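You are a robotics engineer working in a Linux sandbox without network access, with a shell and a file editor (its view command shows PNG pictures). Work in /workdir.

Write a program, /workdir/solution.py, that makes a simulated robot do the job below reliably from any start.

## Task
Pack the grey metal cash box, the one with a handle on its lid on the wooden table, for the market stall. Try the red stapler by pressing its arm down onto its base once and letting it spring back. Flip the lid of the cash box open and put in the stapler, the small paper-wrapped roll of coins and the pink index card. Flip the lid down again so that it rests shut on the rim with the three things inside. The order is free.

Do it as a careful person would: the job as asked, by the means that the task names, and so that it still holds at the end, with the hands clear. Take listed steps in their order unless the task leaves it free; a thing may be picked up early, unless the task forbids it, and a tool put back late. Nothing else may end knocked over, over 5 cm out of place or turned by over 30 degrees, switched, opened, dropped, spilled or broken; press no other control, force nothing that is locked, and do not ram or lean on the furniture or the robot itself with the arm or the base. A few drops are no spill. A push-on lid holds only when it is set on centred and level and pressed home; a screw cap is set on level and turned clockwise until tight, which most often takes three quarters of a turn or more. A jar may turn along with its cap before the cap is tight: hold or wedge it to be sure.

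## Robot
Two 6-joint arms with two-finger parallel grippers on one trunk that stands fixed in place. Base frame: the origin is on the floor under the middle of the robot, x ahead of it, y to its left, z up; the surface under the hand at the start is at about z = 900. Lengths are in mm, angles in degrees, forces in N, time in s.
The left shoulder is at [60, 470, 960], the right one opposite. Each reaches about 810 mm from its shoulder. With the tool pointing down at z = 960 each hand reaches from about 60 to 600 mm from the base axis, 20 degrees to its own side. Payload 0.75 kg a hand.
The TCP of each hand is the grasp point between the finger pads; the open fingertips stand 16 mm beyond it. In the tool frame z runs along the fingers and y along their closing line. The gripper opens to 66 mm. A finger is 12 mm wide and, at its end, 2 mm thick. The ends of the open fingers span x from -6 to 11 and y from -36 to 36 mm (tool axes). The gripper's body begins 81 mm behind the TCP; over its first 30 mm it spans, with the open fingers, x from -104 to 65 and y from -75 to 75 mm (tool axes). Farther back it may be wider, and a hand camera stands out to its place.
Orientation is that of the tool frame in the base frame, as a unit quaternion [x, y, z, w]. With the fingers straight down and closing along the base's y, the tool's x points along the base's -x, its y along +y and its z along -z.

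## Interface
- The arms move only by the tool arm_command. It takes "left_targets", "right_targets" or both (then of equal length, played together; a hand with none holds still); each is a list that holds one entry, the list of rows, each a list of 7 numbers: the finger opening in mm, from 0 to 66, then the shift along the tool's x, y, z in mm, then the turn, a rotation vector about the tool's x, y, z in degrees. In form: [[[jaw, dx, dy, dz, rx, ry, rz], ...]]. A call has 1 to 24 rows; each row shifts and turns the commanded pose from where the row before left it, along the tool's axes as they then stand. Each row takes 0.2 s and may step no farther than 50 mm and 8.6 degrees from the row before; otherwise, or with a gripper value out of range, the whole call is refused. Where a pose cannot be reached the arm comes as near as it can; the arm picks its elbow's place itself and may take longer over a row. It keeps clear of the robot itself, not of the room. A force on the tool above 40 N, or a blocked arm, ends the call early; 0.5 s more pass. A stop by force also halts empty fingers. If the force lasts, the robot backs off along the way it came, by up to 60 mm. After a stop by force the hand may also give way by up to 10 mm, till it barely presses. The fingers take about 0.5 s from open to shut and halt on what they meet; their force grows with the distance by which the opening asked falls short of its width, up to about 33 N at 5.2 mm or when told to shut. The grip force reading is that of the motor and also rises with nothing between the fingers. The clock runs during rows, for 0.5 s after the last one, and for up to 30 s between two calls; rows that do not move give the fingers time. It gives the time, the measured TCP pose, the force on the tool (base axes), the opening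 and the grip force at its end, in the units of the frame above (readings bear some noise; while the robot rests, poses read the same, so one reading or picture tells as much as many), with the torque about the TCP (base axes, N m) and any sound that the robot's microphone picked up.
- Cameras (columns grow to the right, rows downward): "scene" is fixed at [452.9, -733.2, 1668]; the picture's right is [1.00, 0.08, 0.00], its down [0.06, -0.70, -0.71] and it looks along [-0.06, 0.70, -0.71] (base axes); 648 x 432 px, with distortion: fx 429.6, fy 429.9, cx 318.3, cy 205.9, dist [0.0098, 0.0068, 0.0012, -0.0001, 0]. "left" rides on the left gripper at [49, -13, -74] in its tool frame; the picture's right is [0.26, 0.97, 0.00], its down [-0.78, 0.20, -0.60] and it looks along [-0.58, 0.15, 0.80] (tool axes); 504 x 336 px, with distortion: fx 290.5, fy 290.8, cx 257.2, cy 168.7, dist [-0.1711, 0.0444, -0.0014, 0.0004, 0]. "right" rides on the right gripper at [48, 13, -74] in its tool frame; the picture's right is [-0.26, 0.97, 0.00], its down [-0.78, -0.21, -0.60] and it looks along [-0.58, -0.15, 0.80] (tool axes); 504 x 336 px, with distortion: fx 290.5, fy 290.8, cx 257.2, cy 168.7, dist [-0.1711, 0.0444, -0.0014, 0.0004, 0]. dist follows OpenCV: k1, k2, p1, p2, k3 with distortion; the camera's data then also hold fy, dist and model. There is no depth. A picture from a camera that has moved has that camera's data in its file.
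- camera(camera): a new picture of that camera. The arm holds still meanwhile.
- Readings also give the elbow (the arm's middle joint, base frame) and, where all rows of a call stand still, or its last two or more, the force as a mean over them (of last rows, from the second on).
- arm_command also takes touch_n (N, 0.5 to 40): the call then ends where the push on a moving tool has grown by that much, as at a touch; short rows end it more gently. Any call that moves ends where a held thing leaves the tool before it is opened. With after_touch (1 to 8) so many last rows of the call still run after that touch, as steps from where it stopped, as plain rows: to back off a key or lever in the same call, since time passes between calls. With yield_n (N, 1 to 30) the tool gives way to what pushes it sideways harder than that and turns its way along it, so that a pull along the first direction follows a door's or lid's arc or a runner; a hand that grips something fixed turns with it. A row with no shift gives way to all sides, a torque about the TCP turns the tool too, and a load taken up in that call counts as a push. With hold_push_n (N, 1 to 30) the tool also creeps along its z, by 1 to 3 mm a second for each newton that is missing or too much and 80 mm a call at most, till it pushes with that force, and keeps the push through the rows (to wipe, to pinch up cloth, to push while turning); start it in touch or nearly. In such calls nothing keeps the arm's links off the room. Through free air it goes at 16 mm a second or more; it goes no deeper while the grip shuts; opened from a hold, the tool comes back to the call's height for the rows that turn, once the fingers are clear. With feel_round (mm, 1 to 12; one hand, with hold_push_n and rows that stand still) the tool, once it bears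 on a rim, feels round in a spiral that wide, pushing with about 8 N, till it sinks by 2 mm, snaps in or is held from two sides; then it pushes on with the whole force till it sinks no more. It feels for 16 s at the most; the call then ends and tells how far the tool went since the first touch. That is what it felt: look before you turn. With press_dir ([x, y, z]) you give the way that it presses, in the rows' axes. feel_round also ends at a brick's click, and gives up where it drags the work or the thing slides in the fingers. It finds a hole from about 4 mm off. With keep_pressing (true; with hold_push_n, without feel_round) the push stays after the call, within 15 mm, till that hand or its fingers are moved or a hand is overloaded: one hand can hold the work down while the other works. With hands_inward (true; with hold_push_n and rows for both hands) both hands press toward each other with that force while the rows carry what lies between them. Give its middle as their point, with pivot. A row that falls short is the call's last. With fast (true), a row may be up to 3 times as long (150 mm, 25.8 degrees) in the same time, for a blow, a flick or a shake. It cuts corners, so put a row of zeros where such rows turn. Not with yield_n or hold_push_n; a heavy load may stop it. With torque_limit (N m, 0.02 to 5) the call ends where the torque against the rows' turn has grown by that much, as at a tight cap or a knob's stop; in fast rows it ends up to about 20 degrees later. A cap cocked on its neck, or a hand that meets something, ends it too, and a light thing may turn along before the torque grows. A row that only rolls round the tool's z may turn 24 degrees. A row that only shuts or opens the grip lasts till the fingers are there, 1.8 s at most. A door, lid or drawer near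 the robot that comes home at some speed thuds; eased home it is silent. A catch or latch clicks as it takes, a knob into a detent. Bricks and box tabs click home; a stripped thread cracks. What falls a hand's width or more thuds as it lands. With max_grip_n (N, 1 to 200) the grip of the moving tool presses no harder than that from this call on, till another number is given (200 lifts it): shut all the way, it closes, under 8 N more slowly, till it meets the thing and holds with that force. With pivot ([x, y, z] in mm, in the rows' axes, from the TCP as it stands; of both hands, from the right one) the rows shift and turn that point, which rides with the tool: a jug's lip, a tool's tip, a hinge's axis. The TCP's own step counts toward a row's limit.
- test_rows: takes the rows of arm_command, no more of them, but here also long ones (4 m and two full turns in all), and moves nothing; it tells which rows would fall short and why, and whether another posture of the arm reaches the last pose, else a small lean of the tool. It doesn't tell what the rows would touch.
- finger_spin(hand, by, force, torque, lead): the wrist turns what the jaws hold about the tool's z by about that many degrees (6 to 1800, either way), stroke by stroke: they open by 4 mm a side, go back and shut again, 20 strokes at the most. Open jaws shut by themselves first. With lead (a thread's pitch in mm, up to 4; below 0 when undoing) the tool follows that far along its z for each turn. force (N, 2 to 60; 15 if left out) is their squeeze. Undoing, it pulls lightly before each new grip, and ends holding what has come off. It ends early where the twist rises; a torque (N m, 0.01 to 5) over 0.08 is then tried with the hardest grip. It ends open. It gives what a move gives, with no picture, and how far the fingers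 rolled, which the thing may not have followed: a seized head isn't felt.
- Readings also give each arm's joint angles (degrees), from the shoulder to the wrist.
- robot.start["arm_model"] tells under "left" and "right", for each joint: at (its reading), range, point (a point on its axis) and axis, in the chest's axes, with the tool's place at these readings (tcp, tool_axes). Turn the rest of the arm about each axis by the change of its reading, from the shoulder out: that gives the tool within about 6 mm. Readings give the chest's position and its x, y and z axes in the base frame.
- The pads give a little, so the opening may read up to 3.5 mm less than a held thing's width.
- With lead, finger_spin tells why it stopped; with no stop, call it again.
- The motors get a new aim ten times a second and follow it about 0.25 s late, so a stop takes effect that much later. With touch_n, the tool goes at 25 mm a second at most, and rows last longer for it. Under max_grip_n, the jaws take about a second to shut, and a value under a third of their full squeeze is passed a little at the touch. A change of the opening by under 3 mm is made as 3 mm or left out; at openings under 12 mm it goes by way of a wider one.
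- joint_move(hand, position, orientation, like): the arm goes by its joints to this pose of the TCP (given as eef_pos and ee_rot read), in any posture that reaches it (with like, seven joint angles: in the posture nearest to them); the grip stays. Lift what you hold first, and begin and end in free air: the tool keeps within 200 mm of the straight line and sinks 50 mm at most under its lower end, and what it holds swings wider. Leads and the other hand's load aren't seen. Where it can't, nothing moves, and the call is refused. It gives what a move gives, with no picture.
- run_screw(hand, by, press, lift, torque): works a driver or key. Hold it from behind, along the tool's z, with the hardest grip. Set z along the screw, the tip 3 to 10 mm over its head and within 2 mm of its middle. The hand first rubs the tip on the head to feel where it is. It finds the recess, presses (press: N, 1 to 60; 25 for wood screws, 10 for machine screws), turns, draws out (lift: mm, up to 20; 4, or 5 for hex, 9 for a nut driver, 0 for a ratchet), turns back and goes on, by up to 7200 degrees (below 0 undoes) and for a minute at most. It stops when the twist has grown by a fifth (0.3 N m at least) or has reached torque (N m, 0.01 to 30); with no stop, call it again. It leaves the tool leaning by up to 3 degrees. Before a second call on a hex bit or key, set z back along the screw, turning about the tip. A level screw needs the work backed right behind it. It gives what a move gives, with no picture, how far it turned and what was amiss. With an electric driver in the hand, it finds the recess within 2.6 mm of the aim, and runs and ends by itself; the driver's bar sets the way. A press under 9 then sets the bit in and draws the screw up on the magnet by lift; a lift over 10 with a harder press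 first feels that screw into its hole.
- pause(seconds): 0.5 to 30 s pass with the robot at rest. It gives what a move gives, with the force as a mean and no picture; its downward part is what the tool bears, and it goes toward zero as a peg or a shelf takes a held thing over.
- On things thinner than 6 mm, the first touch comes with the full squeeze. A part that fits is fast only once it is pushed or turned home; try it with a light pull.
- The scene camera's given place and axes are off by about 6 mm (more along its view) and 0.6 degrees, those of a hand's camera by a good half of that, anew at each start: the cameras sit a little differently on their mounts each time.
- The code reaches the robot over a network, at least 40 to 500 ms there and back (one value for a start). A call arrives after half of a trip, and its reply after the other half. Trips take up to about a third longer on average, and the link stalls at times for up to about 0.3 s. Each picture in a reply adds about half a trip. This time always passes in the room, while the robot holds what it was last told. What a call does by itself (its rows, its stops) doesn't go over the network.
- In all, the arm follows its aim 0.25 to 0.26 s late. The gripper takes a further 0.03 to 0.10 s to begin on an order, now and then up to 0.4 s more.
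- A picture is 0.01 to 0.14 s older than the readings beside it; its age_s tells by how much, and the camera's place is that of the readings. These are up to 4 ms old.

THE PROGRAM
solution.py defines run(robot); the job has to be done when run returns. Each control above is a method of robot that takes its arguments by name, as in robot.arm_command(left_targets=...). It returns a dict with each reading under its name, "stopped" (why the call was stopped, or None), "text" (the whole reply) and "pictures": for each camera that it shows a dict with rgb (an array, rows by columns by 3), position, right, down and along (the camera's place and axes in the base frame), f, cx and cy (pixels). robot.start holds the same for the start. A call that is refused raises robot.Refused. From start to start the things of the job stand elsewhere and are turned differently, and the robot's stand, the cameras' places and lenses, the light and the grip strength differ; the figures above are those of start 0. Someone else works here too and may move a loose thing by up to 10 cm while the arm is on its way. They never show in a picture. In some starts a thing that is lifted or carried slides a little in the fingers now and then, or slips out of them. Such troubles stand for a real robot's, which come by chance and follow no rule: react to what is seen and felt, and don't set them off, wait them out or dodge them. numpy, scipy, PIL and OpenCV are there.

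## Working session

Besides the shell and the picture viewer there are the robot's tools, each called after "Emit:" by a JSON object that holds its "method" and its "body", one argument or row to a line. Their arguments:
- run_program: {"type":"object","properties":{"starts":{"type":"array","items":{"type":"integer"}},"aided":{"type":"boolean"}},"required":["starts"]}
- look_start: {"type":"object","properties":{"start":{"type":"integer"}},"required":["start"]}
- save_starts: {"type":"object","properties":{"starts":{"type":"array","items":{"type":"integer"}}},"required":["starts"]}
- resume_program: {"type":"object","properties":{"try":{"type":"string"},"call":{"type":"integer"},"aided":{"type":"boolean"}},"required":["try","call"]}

Start 0 reads:
time: 0.0
left_eef_pos: [300.2, 469.4, 1157.0]
left_ee_rot: [0.0, 1.0, 0.0, -0.005]
left_ft_force: [0.5, -0.1, 0.8]
left_torque: [0.01, -0.01, 0.02]
left_grip_width: 65.9
left_grasp_force: 0.1
left_joint angles: [0.2, -19.3, 0.0, 91.0, -0.1, 108.9, 0.1]
left_elbow: [16.9, 470.0, 1263.0]
right_eef_pos: [300.0, -469.9, 1157.7]
right_ee_rot: [-0.002, 1.0, -0.001, -0.004]
right_ft_force: [0.4, -0.1, 0.0]
right_torque: [-0.02, -0.05, -0.03]
right_grip_width: 65.9
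right_grasp_force: 0.1
right_joint angles: [0.1, -19.3, 0.0, 90.9, -0.1, 108.9, -0.2]
right_elbow: [17.2, -470.1, 1263.1]
chest position: [0.0, 0.2, 959.9]
chest axes: [[1.0, 0.0, 0.0], [0.0, 1.0, 0.0], [0.0, 0.0, 1.0]]
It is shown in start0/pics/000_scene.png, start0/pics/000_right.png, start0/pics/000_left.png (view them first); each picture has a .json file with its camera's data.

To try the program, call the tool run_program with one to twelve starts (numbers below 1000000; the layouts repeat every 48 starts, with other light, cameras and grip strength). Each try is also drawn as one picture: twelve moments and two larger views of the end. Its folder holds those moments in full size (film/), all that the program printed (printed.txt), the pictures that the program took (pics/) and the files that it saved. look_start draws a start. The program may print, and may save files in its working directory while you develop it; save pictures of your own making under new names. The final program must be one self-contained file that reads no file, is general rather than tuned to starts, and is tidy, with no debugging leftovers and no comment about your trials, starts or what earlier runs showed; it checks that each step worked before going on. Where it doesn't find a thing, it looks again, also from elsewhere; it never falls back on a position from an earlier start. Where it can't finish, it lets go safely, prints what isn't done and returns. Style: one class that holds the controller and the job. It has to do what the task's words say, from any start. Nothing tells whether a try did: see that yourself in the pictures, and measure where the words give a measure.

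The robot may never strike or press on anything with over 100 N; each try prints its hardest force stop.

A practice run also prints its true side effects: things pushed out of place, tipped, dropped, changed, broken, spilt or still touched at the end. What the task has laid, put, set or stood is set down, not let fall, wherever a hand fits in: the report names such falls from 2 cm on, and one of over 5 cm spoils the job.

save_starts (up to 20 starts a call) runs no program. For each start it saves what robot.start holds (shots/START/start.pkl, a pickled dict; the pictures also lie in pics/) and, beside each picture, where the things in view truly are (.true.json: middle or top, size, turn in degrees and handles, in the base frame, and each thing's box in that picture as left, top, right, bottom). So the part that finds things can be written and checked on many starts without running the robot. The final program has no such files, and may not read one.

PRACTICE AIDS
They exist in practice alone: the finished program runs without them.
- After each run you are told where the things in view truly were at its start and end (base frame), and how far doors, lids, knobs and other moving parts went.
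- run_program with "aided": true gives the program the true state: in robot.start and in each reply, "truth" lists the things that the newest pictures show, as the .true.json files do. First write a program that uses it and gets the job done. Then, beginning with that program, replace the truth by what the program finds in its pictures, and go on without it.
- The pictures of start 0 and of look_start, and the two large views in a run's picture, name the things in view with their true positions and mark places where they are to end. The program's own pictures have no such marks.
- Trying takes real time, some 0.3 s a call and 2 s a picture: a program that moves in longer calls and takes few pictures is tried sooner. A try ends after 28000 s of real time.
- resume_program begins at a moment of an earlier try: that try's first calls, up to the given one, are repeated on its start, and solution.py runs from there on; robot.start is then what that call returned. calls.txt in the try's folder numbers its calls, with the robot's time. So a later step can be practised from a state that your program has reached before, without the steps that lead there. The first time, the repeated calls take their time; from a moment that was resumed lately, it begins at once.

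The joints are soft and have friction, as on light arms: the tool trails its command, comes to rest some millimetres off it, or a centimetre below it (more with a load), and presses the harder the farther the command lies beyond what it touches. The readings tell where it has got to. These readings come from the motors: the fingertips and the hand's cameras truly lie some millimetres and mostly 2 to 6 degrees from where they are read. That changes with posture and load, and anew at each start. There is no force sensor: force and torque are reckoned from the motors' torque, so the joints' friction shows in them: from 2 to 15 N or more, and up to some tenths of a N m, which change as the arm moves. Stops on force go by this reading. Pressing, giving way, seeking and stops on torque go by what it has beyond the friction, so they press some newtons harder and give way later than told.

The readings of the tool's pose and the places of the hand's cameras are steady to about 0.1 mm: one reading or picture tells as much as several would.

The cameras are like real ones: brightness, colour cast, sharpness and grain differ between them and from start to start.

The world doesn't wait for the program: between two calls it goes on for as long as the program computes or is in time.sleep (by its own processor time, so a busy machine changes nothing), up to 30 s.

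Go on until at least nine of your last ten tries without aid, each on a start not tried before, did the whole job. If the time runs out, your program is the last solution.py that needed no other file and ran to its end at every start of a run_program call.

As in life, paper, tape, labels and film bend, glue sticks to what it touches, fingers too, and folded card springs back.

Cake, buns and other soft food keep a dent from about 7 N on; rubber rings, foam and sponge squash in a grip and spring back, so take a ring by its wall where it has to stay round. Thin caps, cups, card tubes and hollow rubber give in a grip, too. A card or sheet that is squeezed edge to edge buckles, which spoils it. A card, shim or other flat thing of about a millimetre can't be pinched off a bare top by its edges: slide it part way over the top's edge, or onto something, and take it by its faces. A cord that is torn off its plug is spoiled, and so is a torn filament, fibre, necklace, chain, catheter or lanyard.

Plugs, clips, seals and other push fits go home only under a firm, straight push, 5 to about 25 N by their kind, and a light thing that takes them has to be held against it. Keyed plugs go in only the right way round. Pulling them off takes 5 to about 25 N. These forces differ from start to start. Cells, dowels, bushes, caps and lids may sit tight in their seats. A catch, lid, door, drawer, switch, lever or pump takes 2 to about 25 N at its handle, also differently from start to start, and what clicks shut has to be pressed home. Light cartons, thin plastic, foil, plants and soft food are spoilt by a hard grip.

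```bash
cd /workdir; ls -laR . | head -50; cat start0/pics/*.json; nproc; free -g; python3 -c "import cv2, scipy, numpy; print(cv2.__version__, scipy.__version__, numpy.__version__)"; pip list 2>/dev/null
```

```text
.:
total 16
drwxr-xr-x  4 agent agent 4096 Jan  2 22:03 .
drwxr-xr-x 22 root  root  4096 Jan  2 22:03 ..
drwxr-xr-x  2 agent agent 4096 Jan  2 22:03 pics
drwxr-xr-x  3 agent agent 4096 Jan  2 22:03 start0

./pics:
total 8
drwxr-xr-x 2 agent agent 4096 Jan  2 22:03 .
drwxr-xr-x 4 agent agent 4096 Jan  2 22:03 ..

./start0:
total 12
drwxr-xr-x 3 agent agent 4096 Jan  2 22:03 .
drwxr-xr-x 4 agent agent 4096 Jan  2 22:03 ..
drwxr-xr-x 2 agent agent 4096 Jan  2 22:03 pics

./start0/pics:
total 856
drwxr-xr-x 2 agent agent   4096 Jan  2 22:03 .
drwxr-xr-x 3 agent agent   4096 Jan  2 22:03 ..
-rw-r--r-- 1 agent agent    274 Jan  1  1970 000_left.json
-rw-r--r-- 1 agent agent 211442 Jan  1  1970 000_left.png
-rw-r--r-- 1 agent agent    276 Jan  1  1970 000_right.json
-rw-r--r-- 1 agent agent 243863 Jan  1  1970 000_right.png
-rw-r--r-- 1 agent agent    273 Jan  1  1970 000_scene.json
-rw-r--r-- 1 agent agent 394145 Jan  1  1970 000_scene.png
{"position": [253.0, 456.6, 1231.9], "right": [-0.2555, 0.9668, 0.0017], "down": [0.7808, 0.2053, 0.5901], "along": [0.5702, 0.152, -0.8074], "f": 290.5, "cx": 257.2, "cy": 168.7, "fy": 290.8, "dist": [-0.1711, 0.0444, -0.0014, 0.0004, 0], "model": "radial", "age_s": 0.121}{"position": [251.6, -457.8, 1231.6], "right": [0.2528, 0.9675, -0.0046], "down": [0.781, -0.2012, 0.5912], "along": [0.5711, -0.1531, -0.8065], "f": 290.5, "cx": 257.2, "cy": 168.7, "fy": 290.8, "dist": [-0.1711, 0.0444, -0.0014, 0.0004, 0], "model": "radial", "age_s": 0.13}{"position": [452.9, -733.2, 1668.0], "right": [0.9965, 0.0835, 0.0], "down": [0.0591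, -0.7049, -0.7068], "along": [-0.059, 0.7043, -0.7074], "f": 429.6, "cx": 318.3, "cy": 205.9, "fy": 429.9, "dist": [0.0098, 0.0068, 0.0012, -0.0001, 0], "model": "radial", "age_s": 0.117}2
               total        used        free      shared  buff/cache   available
Mem:               3           0           3           0           0           3
Swap:              0           0           0
4.12.0 1.16.1 2.3.5
```

View /workdir/start0/pics/000_scene.png

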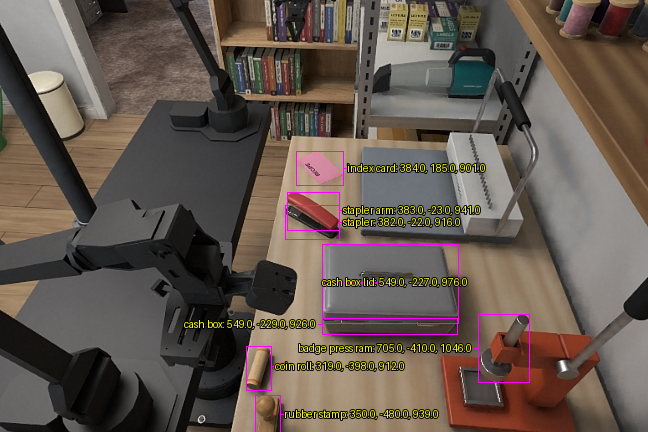

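View /workdir/start0/pics/000_right.png

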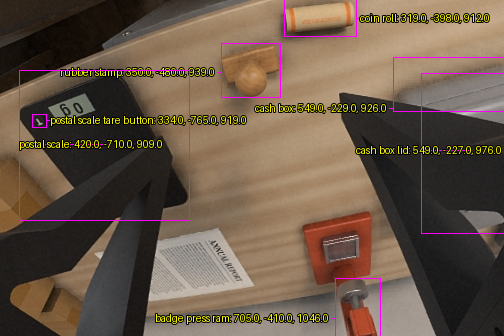

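View /workdir/start0/pics/000_left.png

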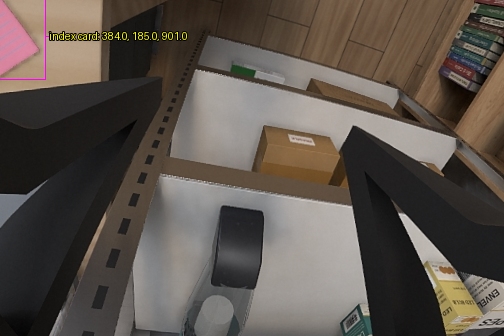

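Emit:
{"method": "save_starts", "body": {
  "starts": [0,1,2,3,4,5,6,7,8,9,10,11,12,13,14,15,16,17,18,19]
}}

```text
shots/0: start.pkl, pics/000_scene.true.json, pics/000_right.true.json, pics/000_left.true.json
shots/1: start.pkl, pics/000_scene.true.json, pics/000_right.true.json, pics/000_left.true.json
shots/2: start.pkl, pics/000_scene.true.json, pics/000_right.true.json, pics/000_left.true.json
shots/3: start.pkl, pics/000_scene.true.json, pics/000_right.true.json, pics/000_left.true.json
shots/4: start.pkl, pics/000_scene.true.json, pics/000_right.true.json, pics/000_left.true.json
shots/5: start.pkl, pics/000_scene.true.json, pics/000_right.true.json, pics/000_left.true.json
shots/6: start.pkl, pics/000_scene.true.json, pics/000_right.true.json, pics/000_left.true.json
shots/7: start.pkl, pics/000_scene.true.json, pics/000_right.true.json, pics/000_left.true.json
shots/8: start.pkl, pics/000_scene.true.json, pics/000_right.true.json, pics/000_left.true.json
shots/9: start.pkl, pics/000_scene.true.json, pics/000_right.true.json, pics/000_left.true.json
shots/10: start.pkl, pics/000_scene.true.json, pics/000_right.true.json, pics/000_left.true.json
shots/11: start.pkl, pics/000_scene.true.json, pics/000_right.true.json, pics/000_left.true.json
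shots/12: start.pkl, pics/000_scene.true.json, pics/000_right.true.json, pics/000_left.true.json
shots/13: start.pkl, pics/000_scene.true.json, pics/000_right.true.json, pics/000_left.true.json
shots/14: start.pkl, pics/000_scene.true.json, pics/000_right.true.json, pics/000_left.true.json
shots/15: start.pkl, pics/000_scene.true.json, pics/000_right.true.json, pics/000_left.true.json
shots/16: start.pkl, pics/000_scene.true.json, pics/000_right.true.json, pics/000_left.true.json
shots/17: start.pkl, pics/000_scene.true.json, pics/000_right.true.json, pics/000_left.true.json
shots/18: start.pkl, pics/000_scene.true.json, pics/000_right.true.json, pics/000_left.true.json
shots/19: start.pkl, pics/000_scene.true.json, pics/000_right.true.json, pics/000_left.true.json
```

Emit:
{"method": "look_start", "body": {
  "start": 1
}}

```text
time: 0.0
left_eef_pos: [300.6, 469.6, 1157.8]
left_ee_rot: [0.0, 1.0, 0.001, -0.004]
left_ft_force: [-0.1, 0.4, -0.4]
left_torque: [-0.03, -0.03, -0.01]
left_grip_width: 66.1
left_grasp_force: 0.1
left_joint angles: [0.2, -19.2, 0.0, 90.9, -0.1, 108.8, 0.2]
left_elbow: [16.9, 470.1, 1263.1]
right_eef_pos: [300.4, -469.7, 1157.7]
right_ee_rot: [0.002, 1.0, 0.001, -0.003]
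right_ft_force: [0.4, -0.5, 0.7]
right_torque: [0.0, 0.04, 0.02]
right_grip_width: 66.1
right_grasp_force: 0.0
right_joint angles: [0.0, -19.3, 0.0, 90.9, 0.1, 108.8, 0.2]
right_elbow: [17.2, -470.1, 1262.9]
chest position: [-0.1, -0.2, 959.7]
chest axes: [[1.0, 0.0, 0.0], [0.0, 1.0, 0.0], [0.0, 0.0, 1.0]]
pictures: runs/002_start1/pics/000_scene.png, runs/002_start1/pics/000_right.png, runs/002_start1/pics/000_left.png
```

Emit:
{"method": "save_starts", "body": {
  "starts": [20,21,22,23,24,25,26,27,28,29,30,31,32,33,34,35,36,37,38,39]
}}

```text
shots/20: start.pkl, pics/000_scene.true.json, pics/000_right.true.json, pics/000_left.true.json
shots/21: start.pkl, pics/000_scene.true.json, pics/000_right.true.json, pics/000_left.true.json
shots/22: start.pkl, pics/000_scene.true.json, pics/000_right.true.json, pics/000_left.true.json
shots/23: start.pkl, pics/000_scene.true.json, pics/000_right.true.json, pics/000_left.true.json
shots/24: start.pkl, pics/000_scene.true.json, pics/000_right.true.json, pics/000_left.true.json
shots/25: start.pkl, pics/000_scene.true.json, pics/000_right.true.json, pics/000_left.true.json
shots/26: start.pkl, pics/000_scene.true.json, pics/000_right.true.json, pics/000_left.true.json
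shots/27: start.pkl, pics/000_scene.true.json, pics/000_right.true.json, pics/000_left.true.json
shots/28: start.pkl, pics/000_scene.true.json, pics/000_right.true.json, pics/000_left.true.json
shots/29: start.pkl, pics/000_scene.true.json, pics/000_right.true.json, pics/000_left.true.json
shots/30: start.pkl, pics/000_scene.true.json, pics/000_right.true.json, pics/000_left.true.json
shots/31: start.pkl, pics/000_scene.true.json, pics/000_right.true.json, pics/000_left.true.json
shots/32: start.pkl, pics/000_scene.true.json, pics/000_right.true.json, pics/000_left.true.json
shots/33: start.pkl, pics/000_scene.true.json, pics/000_right.true.json, pics/000_left.true.json
shots/34: start.pkl, pics/000_scene.true.json, pics/000_right.true.json, pics/000_left.true.json
shots/35: start.pkl, pics/000_scene.true.json, pics/000_right.true.json, pics/000_left.true.json
shots/36: start.pkl, pics/000_scene.true.json, pics/000_right.true.json, pics/000_left.true.json
shots/37: start.pkl, pics/000_scene.true.json, pics/000_right.true.json, pics/000_left.true.json
shots/38: start.pkl, pics/000_scene.true.json, pics/000_right.true.json, pics/000_left.true.json
shots/39: start.pkl, pics/000_scene.true.json, pics/000_right.true.json, pics/000_left.true.json
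```

Emit:
{"method": "save_starts", "body": {
  "starts": [40,41,42,43,44,45,46,47]
}}

```text
shots/40: start.pkl, pics/000_scene.true.json, pics/000_right.true.json, pics/000_left.true.json
shots/41: start.pkl, pics/000_scene.true.json, pics/000_right.true.json, pics/000_left.true.json
shots/42: start.pkl, pics/000_scene.true.json, pics/000_right.true.json, pics/000_left.true.json
shots/43: start.pkl, pics/000_scene.true.json, pics/000_right.true.json, pics/000_left.true.json
shots/44: start.pkl, pics/000_scene.true.json, pics/000_right.true.json, pics/000_left.true.json
shots/45: start.pkl, pics/000_scene.true.json, pics/000_right.true.json, pics/000_left.true.json
shots/46: start.pkl, pics/000_scene.true.json, pics/000_right.true.json, pics/000_left.true.json
shots/47: start.pkl, pics/000_scene.true.json, pics/000_right.true.json, pics/000_left.true.json
```

```bash
cd /workdir; ls shots/0 shots/0/pics; cat shots/0/pics/000_scene.true.json; echo; cat shots/0/pics/000_right.true.json; python3 -c "
import pickle
d=pickle.load(open('shots/0/start.pkl','rb'))
for k,v in d.items():
    if k=='pictures':
        for c,p in v.items(): print(c,{a:(b if a!='rgb' else b.shape) for a,b in p.items()})
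    else: print(k,repr(v))
"
```

```text
shots/0:
pics
start.pkl

shots/0/pics:
000_left.json
000_left.png
000_left.true.json
000_right.json
000_right.png
000_right.true.json
000_scene.json
000_scene.png
000_scene.true.json
{"time_s": 0.0, "things": [{"name": "stapler arm", "centre": [383.0, -23.0, 941.0], "handles": [[348.0, 0.0, 956.0]], "moves": "turns", "axis": [-0.54, -0.84, 0.0], "pivot": [432.0, -54.0, 924.0], "now": -0.0, "shut_open": [0.0, 9.0], "box": [287, 192, 339, 230]}, {"name": "cash box lid", "centre": [549.0, -227.0, 976.0], "handles": [[545.0, -142.0, 960.0]], "moves": "turns", "axis": [1.0, 0.05, 0.0], "pivot": [553.0, -315.0, 954.0], "now": -0.0, "shut_open": [0.0, 105.0], "box": [322, 244, 458, 323]}, {"name": "stapler", "centre": [382.0, -22.0, 916.0], "size": [150.0, 38.0, 32.0], "yaw": -33.0, "tilt": 0, "foot_top_z": [900.0, 932.0], "box": [285, 205, 339, 239]}, {"name": "cash box", "centre": [549.0, -229.0, 926.0], "size": [250.0, 168.0, 53.0], "yaw": -177.0, "tilt": 0, "foot_top_z": [900.0, 953.0], "box": [322, 318, 457, 334]}, {"name": "coin roll", "centre": [319.0, -398.0, 912.0], "size": [70.0, 27.0, 25.0], "yaw": -97.0, "tilt": 0, "foot_top_z": [900.0, 925.0], "box": [246, 346, 271, 390]}, {"name": "index card", "centre": [384.0, 185.0, 901.0], "size": [127.0, 76.0, 2.0], "yaw": 127.0, "tilt": 0, "foot_top_z": [900.0, 902.0], "box": [296, 151, 343, 185]}, {"name": "rubber stamp", "centre": [350.0, -480.0, 939.0], "size": [62.0, 32.0, 78.0], "yaw": 90.0, "tilt": 0, "foot_top_z": [900.0, 978.0], "handles": [[350.0, -480.0, 961.0]], "box": [255, 395, 280, 435]}, {"name": "postal scale", "centre": [420.0, -710.0, 909.0], "size": [170.0, 220.0, 18.0], "yaw": -90.0, "tilt": 0, "foot_top_z": [900.0, 918.0]}, {"name": "postal scale tare button", "centre":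 [334.0, -765.0, 919.0], "handles": [[334.0, -765.0, 921.0]], "moves": "slides", "axis": [0.0, 0.0, -1.0], "now": -0.0, "shut_open": [0.0, 2.0]}, {"name": "badge press ram", "centre": [705.0, -410.0, 1046.0], "moves": "slides", "axis": [0.0, 0.0, -1.0], "now": -0.0, "shut_open": [0.0, 75.0], "box": [478, 314, 529, 382]}]}
{"time_s": 0.0, "things": [{"name": "stapler arm", "centre": [383.0, -23.0, 941.0], "handles": [[348.0, 0.0, 956.0]], "moves": "turns", "axis": [-0.54, -0.84, 0.0], "pivot": [432.0, -54.0, 924.0], "now": -0.0, "shut_open": [0.0, 9.0]}, {"name": "cash box lid", "centre": [549.0, -227.0, 976.0], "handles": [[545.0, -142.0, 960.0]], "moves": "turns", "axis": [1.0, 0.05, 0.0], "pivot": [553.0, -315.0, 954.0], "now": -0.0, "shut_open": [0.0, 105.0], "box": [421, 73, 522, 233]}, {"name": "stapler", "centre": [382.0, -22.0, 916.0], "size": [150.0, 38.0, 32.0], "yaw": -33.0, "tilt": 0, "foot_top_z": [900.0, 932.0]}, {"name": "cash box", "centre": [549.0, -229.0, 926.0], "size": [250.0, 168.0, 53.0], "yaw": -177.0, "tilt": 0, "foot_top_z": [900.0, 953.0], "box": [393, 57, 523, 111]}, {"name": "coin roll", "centre": [319.0, -398.0, 912.0], "size": [70.0, 27.0, 25.0], "yaw": -97.0, "tilt": 0, "foot_top_z": [900.0, 925.0], "box": [284, -1, 356, 36]}, {"name": "index card", "centre": [384.0, 185.0, 901.0], "size": [127.0, 76.0, 2.0], "yaw": 127.0, "tilt": 0, "foot_top_z": [900.0, 902.0]}, {"name": "rubber stamp", "centre": [350.0, -480.0, 939.0], "size": [62.0, 32.0, 78.0], "yaw": 90.0, "tilt": 0, "foot_top_z": [900.0, 978.0], "handles": [[350.0, -480.0, 961.0]], "box": [221, 43, 280, 97]}, {"name": "postal scale", "centre": [420.0, -710.0, 909.0], "size": [170.0, 220.0, 18.0], "yaw": -90.0, "tilt": 0, "foot_top_z": [900.0, 918.0], "box": [19, 70, 189, 220]}, {"name":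 "postal scale tare button", "centre": [334.0, -765.0, 919.0], "handles": [[334.0, -765.0, 921.0]], "moves": "slides", "axis": [0.0, 0.0, -1.0], "now": -0.0, "shut_open": [0.0, 2.0], "box": [32, 114, 46, 127]}, {"name": "badge press ram", "centre": [705.0, -410.0, 1046.0], "moves": "slides", "axis": [0.0, 0.0, -1.0], "now": -0.0, "shut_open": [0.0, 75.0], "box": [335, 278, 380, 354]}]}stopped None
text 'time: 0.0\nleft_eef_pos: [300.2, 469.4, 1157.0]\nleft_ee_rot: [0.0, 1.0, 0.0, -0.005]\nleft_ft_force: [0.5, -0.1, 0.8]\nleft_torque: [0.01, -0.01, 0.02]\nleft_grip_width: 65.9\nleft_grasp_force: 0.1\nleft_joint angles: [0.2, -19.3, 0.0, 91.0, -0.1, 108.9, 0.1]\nleft_elbow: [16.9, 470.0, 1263.0]\nright_eef_pos: [300.0, -469.9, 1157.7]\nright_ee_rot: [-0.002, 1.0, -0.001, -0.004]\nright_ft_force: [0.4, -0.1, 0.0]\nright_torque: [-0.02, -0.05, -0.03]\nright_grip_width: 65.9\nright_grasp_force: 0.1\nright_joint angles: [0.1, -19.3, 0.0, 90.9, -0.1, 108.9, -0.2]\nright_elbow: [17.2, -470.1, 1263.1]\nchest position: [0.0, 0.2, 959.9]\nchest axes: [[1.0, 0.0, 0.0], [0.0, 1.0, 0.0], [0.0, 0.0, 1.0]]'
time 0.0
left_eef_pos [300.2, 469.4, 1157.0]
left_ee_rot [0.0, 1.0, 0.0, -0.005]
left_ft_force [0.5, -0.1, 0.8]
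left_torque [0.01, -0.01, 0.02]
left_grip_width 65.9
left_grasp_force 0.1
left_joint angles [0.2, -19.3, 0.0, 91.0, -0.1, 108.9, 0.1]
left_elbow [16.9, 470.0, 1263.0]
right_eef_pos [300.0, -469.9, 1157.7]
right_ee_rot [-0.002, 1.0, -0.001, -0.004]
right_ft_force [0.4, -0.1, 0.0]
right_torque [-0.02, -0.05, -0.03]
right_grip_width 65.9
right_grasp_force 0.1
right_joint angles [0.1, -19.3, 0.0, 90.9, -0.1, 108.9, -0.2]
right_elbow [17.2, -470.1, 1263.1]
chest position [0.0, 0.2, 959.9]
chest axes [[1.0, 0.0, 0.0], [0.0, 1.0, 0.0], [0.0, 0.0, 1.0]]
scene {'position': array([ 452.9, -733.2, 1668. ]), 'right': array([0.9965, 0.0835, 0.    ]), 'down': array([ 0.0591, -0.7049, -0.7068]), 'along': array([-0.059 ,  0.7043, -0.7074]), 'f': 429.6, 'cx': 318.3, 'cy': 205.9, 'fy': 429.9, 'dist': array([ 0.0098,  0.0068,  0.0012, -0.0001,  0.    ]), 'model': 'radial', 'age_s': 0.117, 'rgb': (432, 648, 3)}
right {'position': array([ 251.6, -457.8, 1231.6]), 'right': array([ 0.2528,  0.9675, -0.0046]), 'down': array([ 0.781 , -0.2012,  0.5912]), 'along': array([ 0.5711, -0.1531, -0.8065]), 'f': 290.5, 'cx': 257.2, 'cy': 168.7, 'fy': 290.8, 'dist': array([-0.1711,  0.0444, -0.0014,  0.0004,  0.    ]), 'model': 'radial', 'age_s': 0.13, 'rgb': (336, 504, 3)}
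left {'position': array([ 253. ,  456.6, 1231.9]), 'right': array([-0.2555,  0.9668,  0.0017]), 'down': array([0.7808, 0.2053, 0.5901]), 'along': array([ 0.5702,  0.152 , -0.8074]), 'f': 290.5, 'cx': 257.2, 'cy': 168.7, 'fy': 290.8, 'dist': array([-0.1711,  0.0444, -0.0014,  0.0004,  0.    ]), 'model': 'radial', 'age_s': 0.121, 'rgb': (336, 504, 3)}
arm_model {'left': {'at': [0.15, -19.26, 0.0, 91.02, -0.05, 108.87, 0.08], 'range': [[-175.0, 175.0], [-104.0, 70.0], [0.0, 0.0], [2.0, 178.0], [-175.0, 175.0], [-105.0, 126.0], [-175.0, 175.0]], 'point': [[60.0, 470.0, -48.0], [60.0, 470.0, 0.0], [60.0, 470.0, 0.0], [17.2, 470.1, 302.9], [207.2, 469.6, 365.5], [302.2, 469.4, 396.8], [301.0, 469.5, 292.0]], 'axis': [[0.0, 0.0, -1.0], [0.0026, 1.0, 0.0], [0.0, 0.0, 0.0], [0.0026, 1.0, 0.0], [-0.9497, 0.0025, -0.3131], [0.0024, 1.0, 0.0008], [0.0108, -0.0009, 0.9999]], 'slides': [False, False, False, False, False, False, False], 'tcp': [300.1, 469.5, 197.1], 'tool_axes': [[-1.0, 0.0002, 0.01], [0.0002, 1.0, 0.0009], [-0.01, 0.0009, -1.0]]}, 'right': {'at': [0.14, -19.29, 0.0, 90.94, -0.09, 108.92, -0.16], 'range': [[-175.0, 175.0], [-104.0, 70.0], [0.0, 0.0], [2.0, 178.0], [-175.0, 175.0], [-105.0, 126.0], [-175.0, 175.0]], 'point': [[60.0, -470.0, -48.1], [60.0, -470.0, 0.0], [60.0, -470.0, 0.0], [17.1, -470.1, 302.8], [206.9, -469.6, 365.8], [301.8, -469.4, 397.3], [300.8, -469.6, 292.5]], 'axis': [[0.0, 0.0, 1.0], [-0.0024, 1.0, 0.0], [0.0, 0.0, 0.0], [-0.0024, 1.0, 0.0], [0.9491, 0.0023, 0.3149], [-0.002, 1.0, -0.0015], [-0.0099, -0.0015, -1.0]], 'slides': [False, False, False, False, False, False, False], 'tcp': [299.9, -469.7, 197.6], 'tool_axes': [[-1.0, -0.0039, 0.0091], [-0.0039, 1.0, -0.0015], [-0.0091, -0.0015, -1.0]]}}
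```

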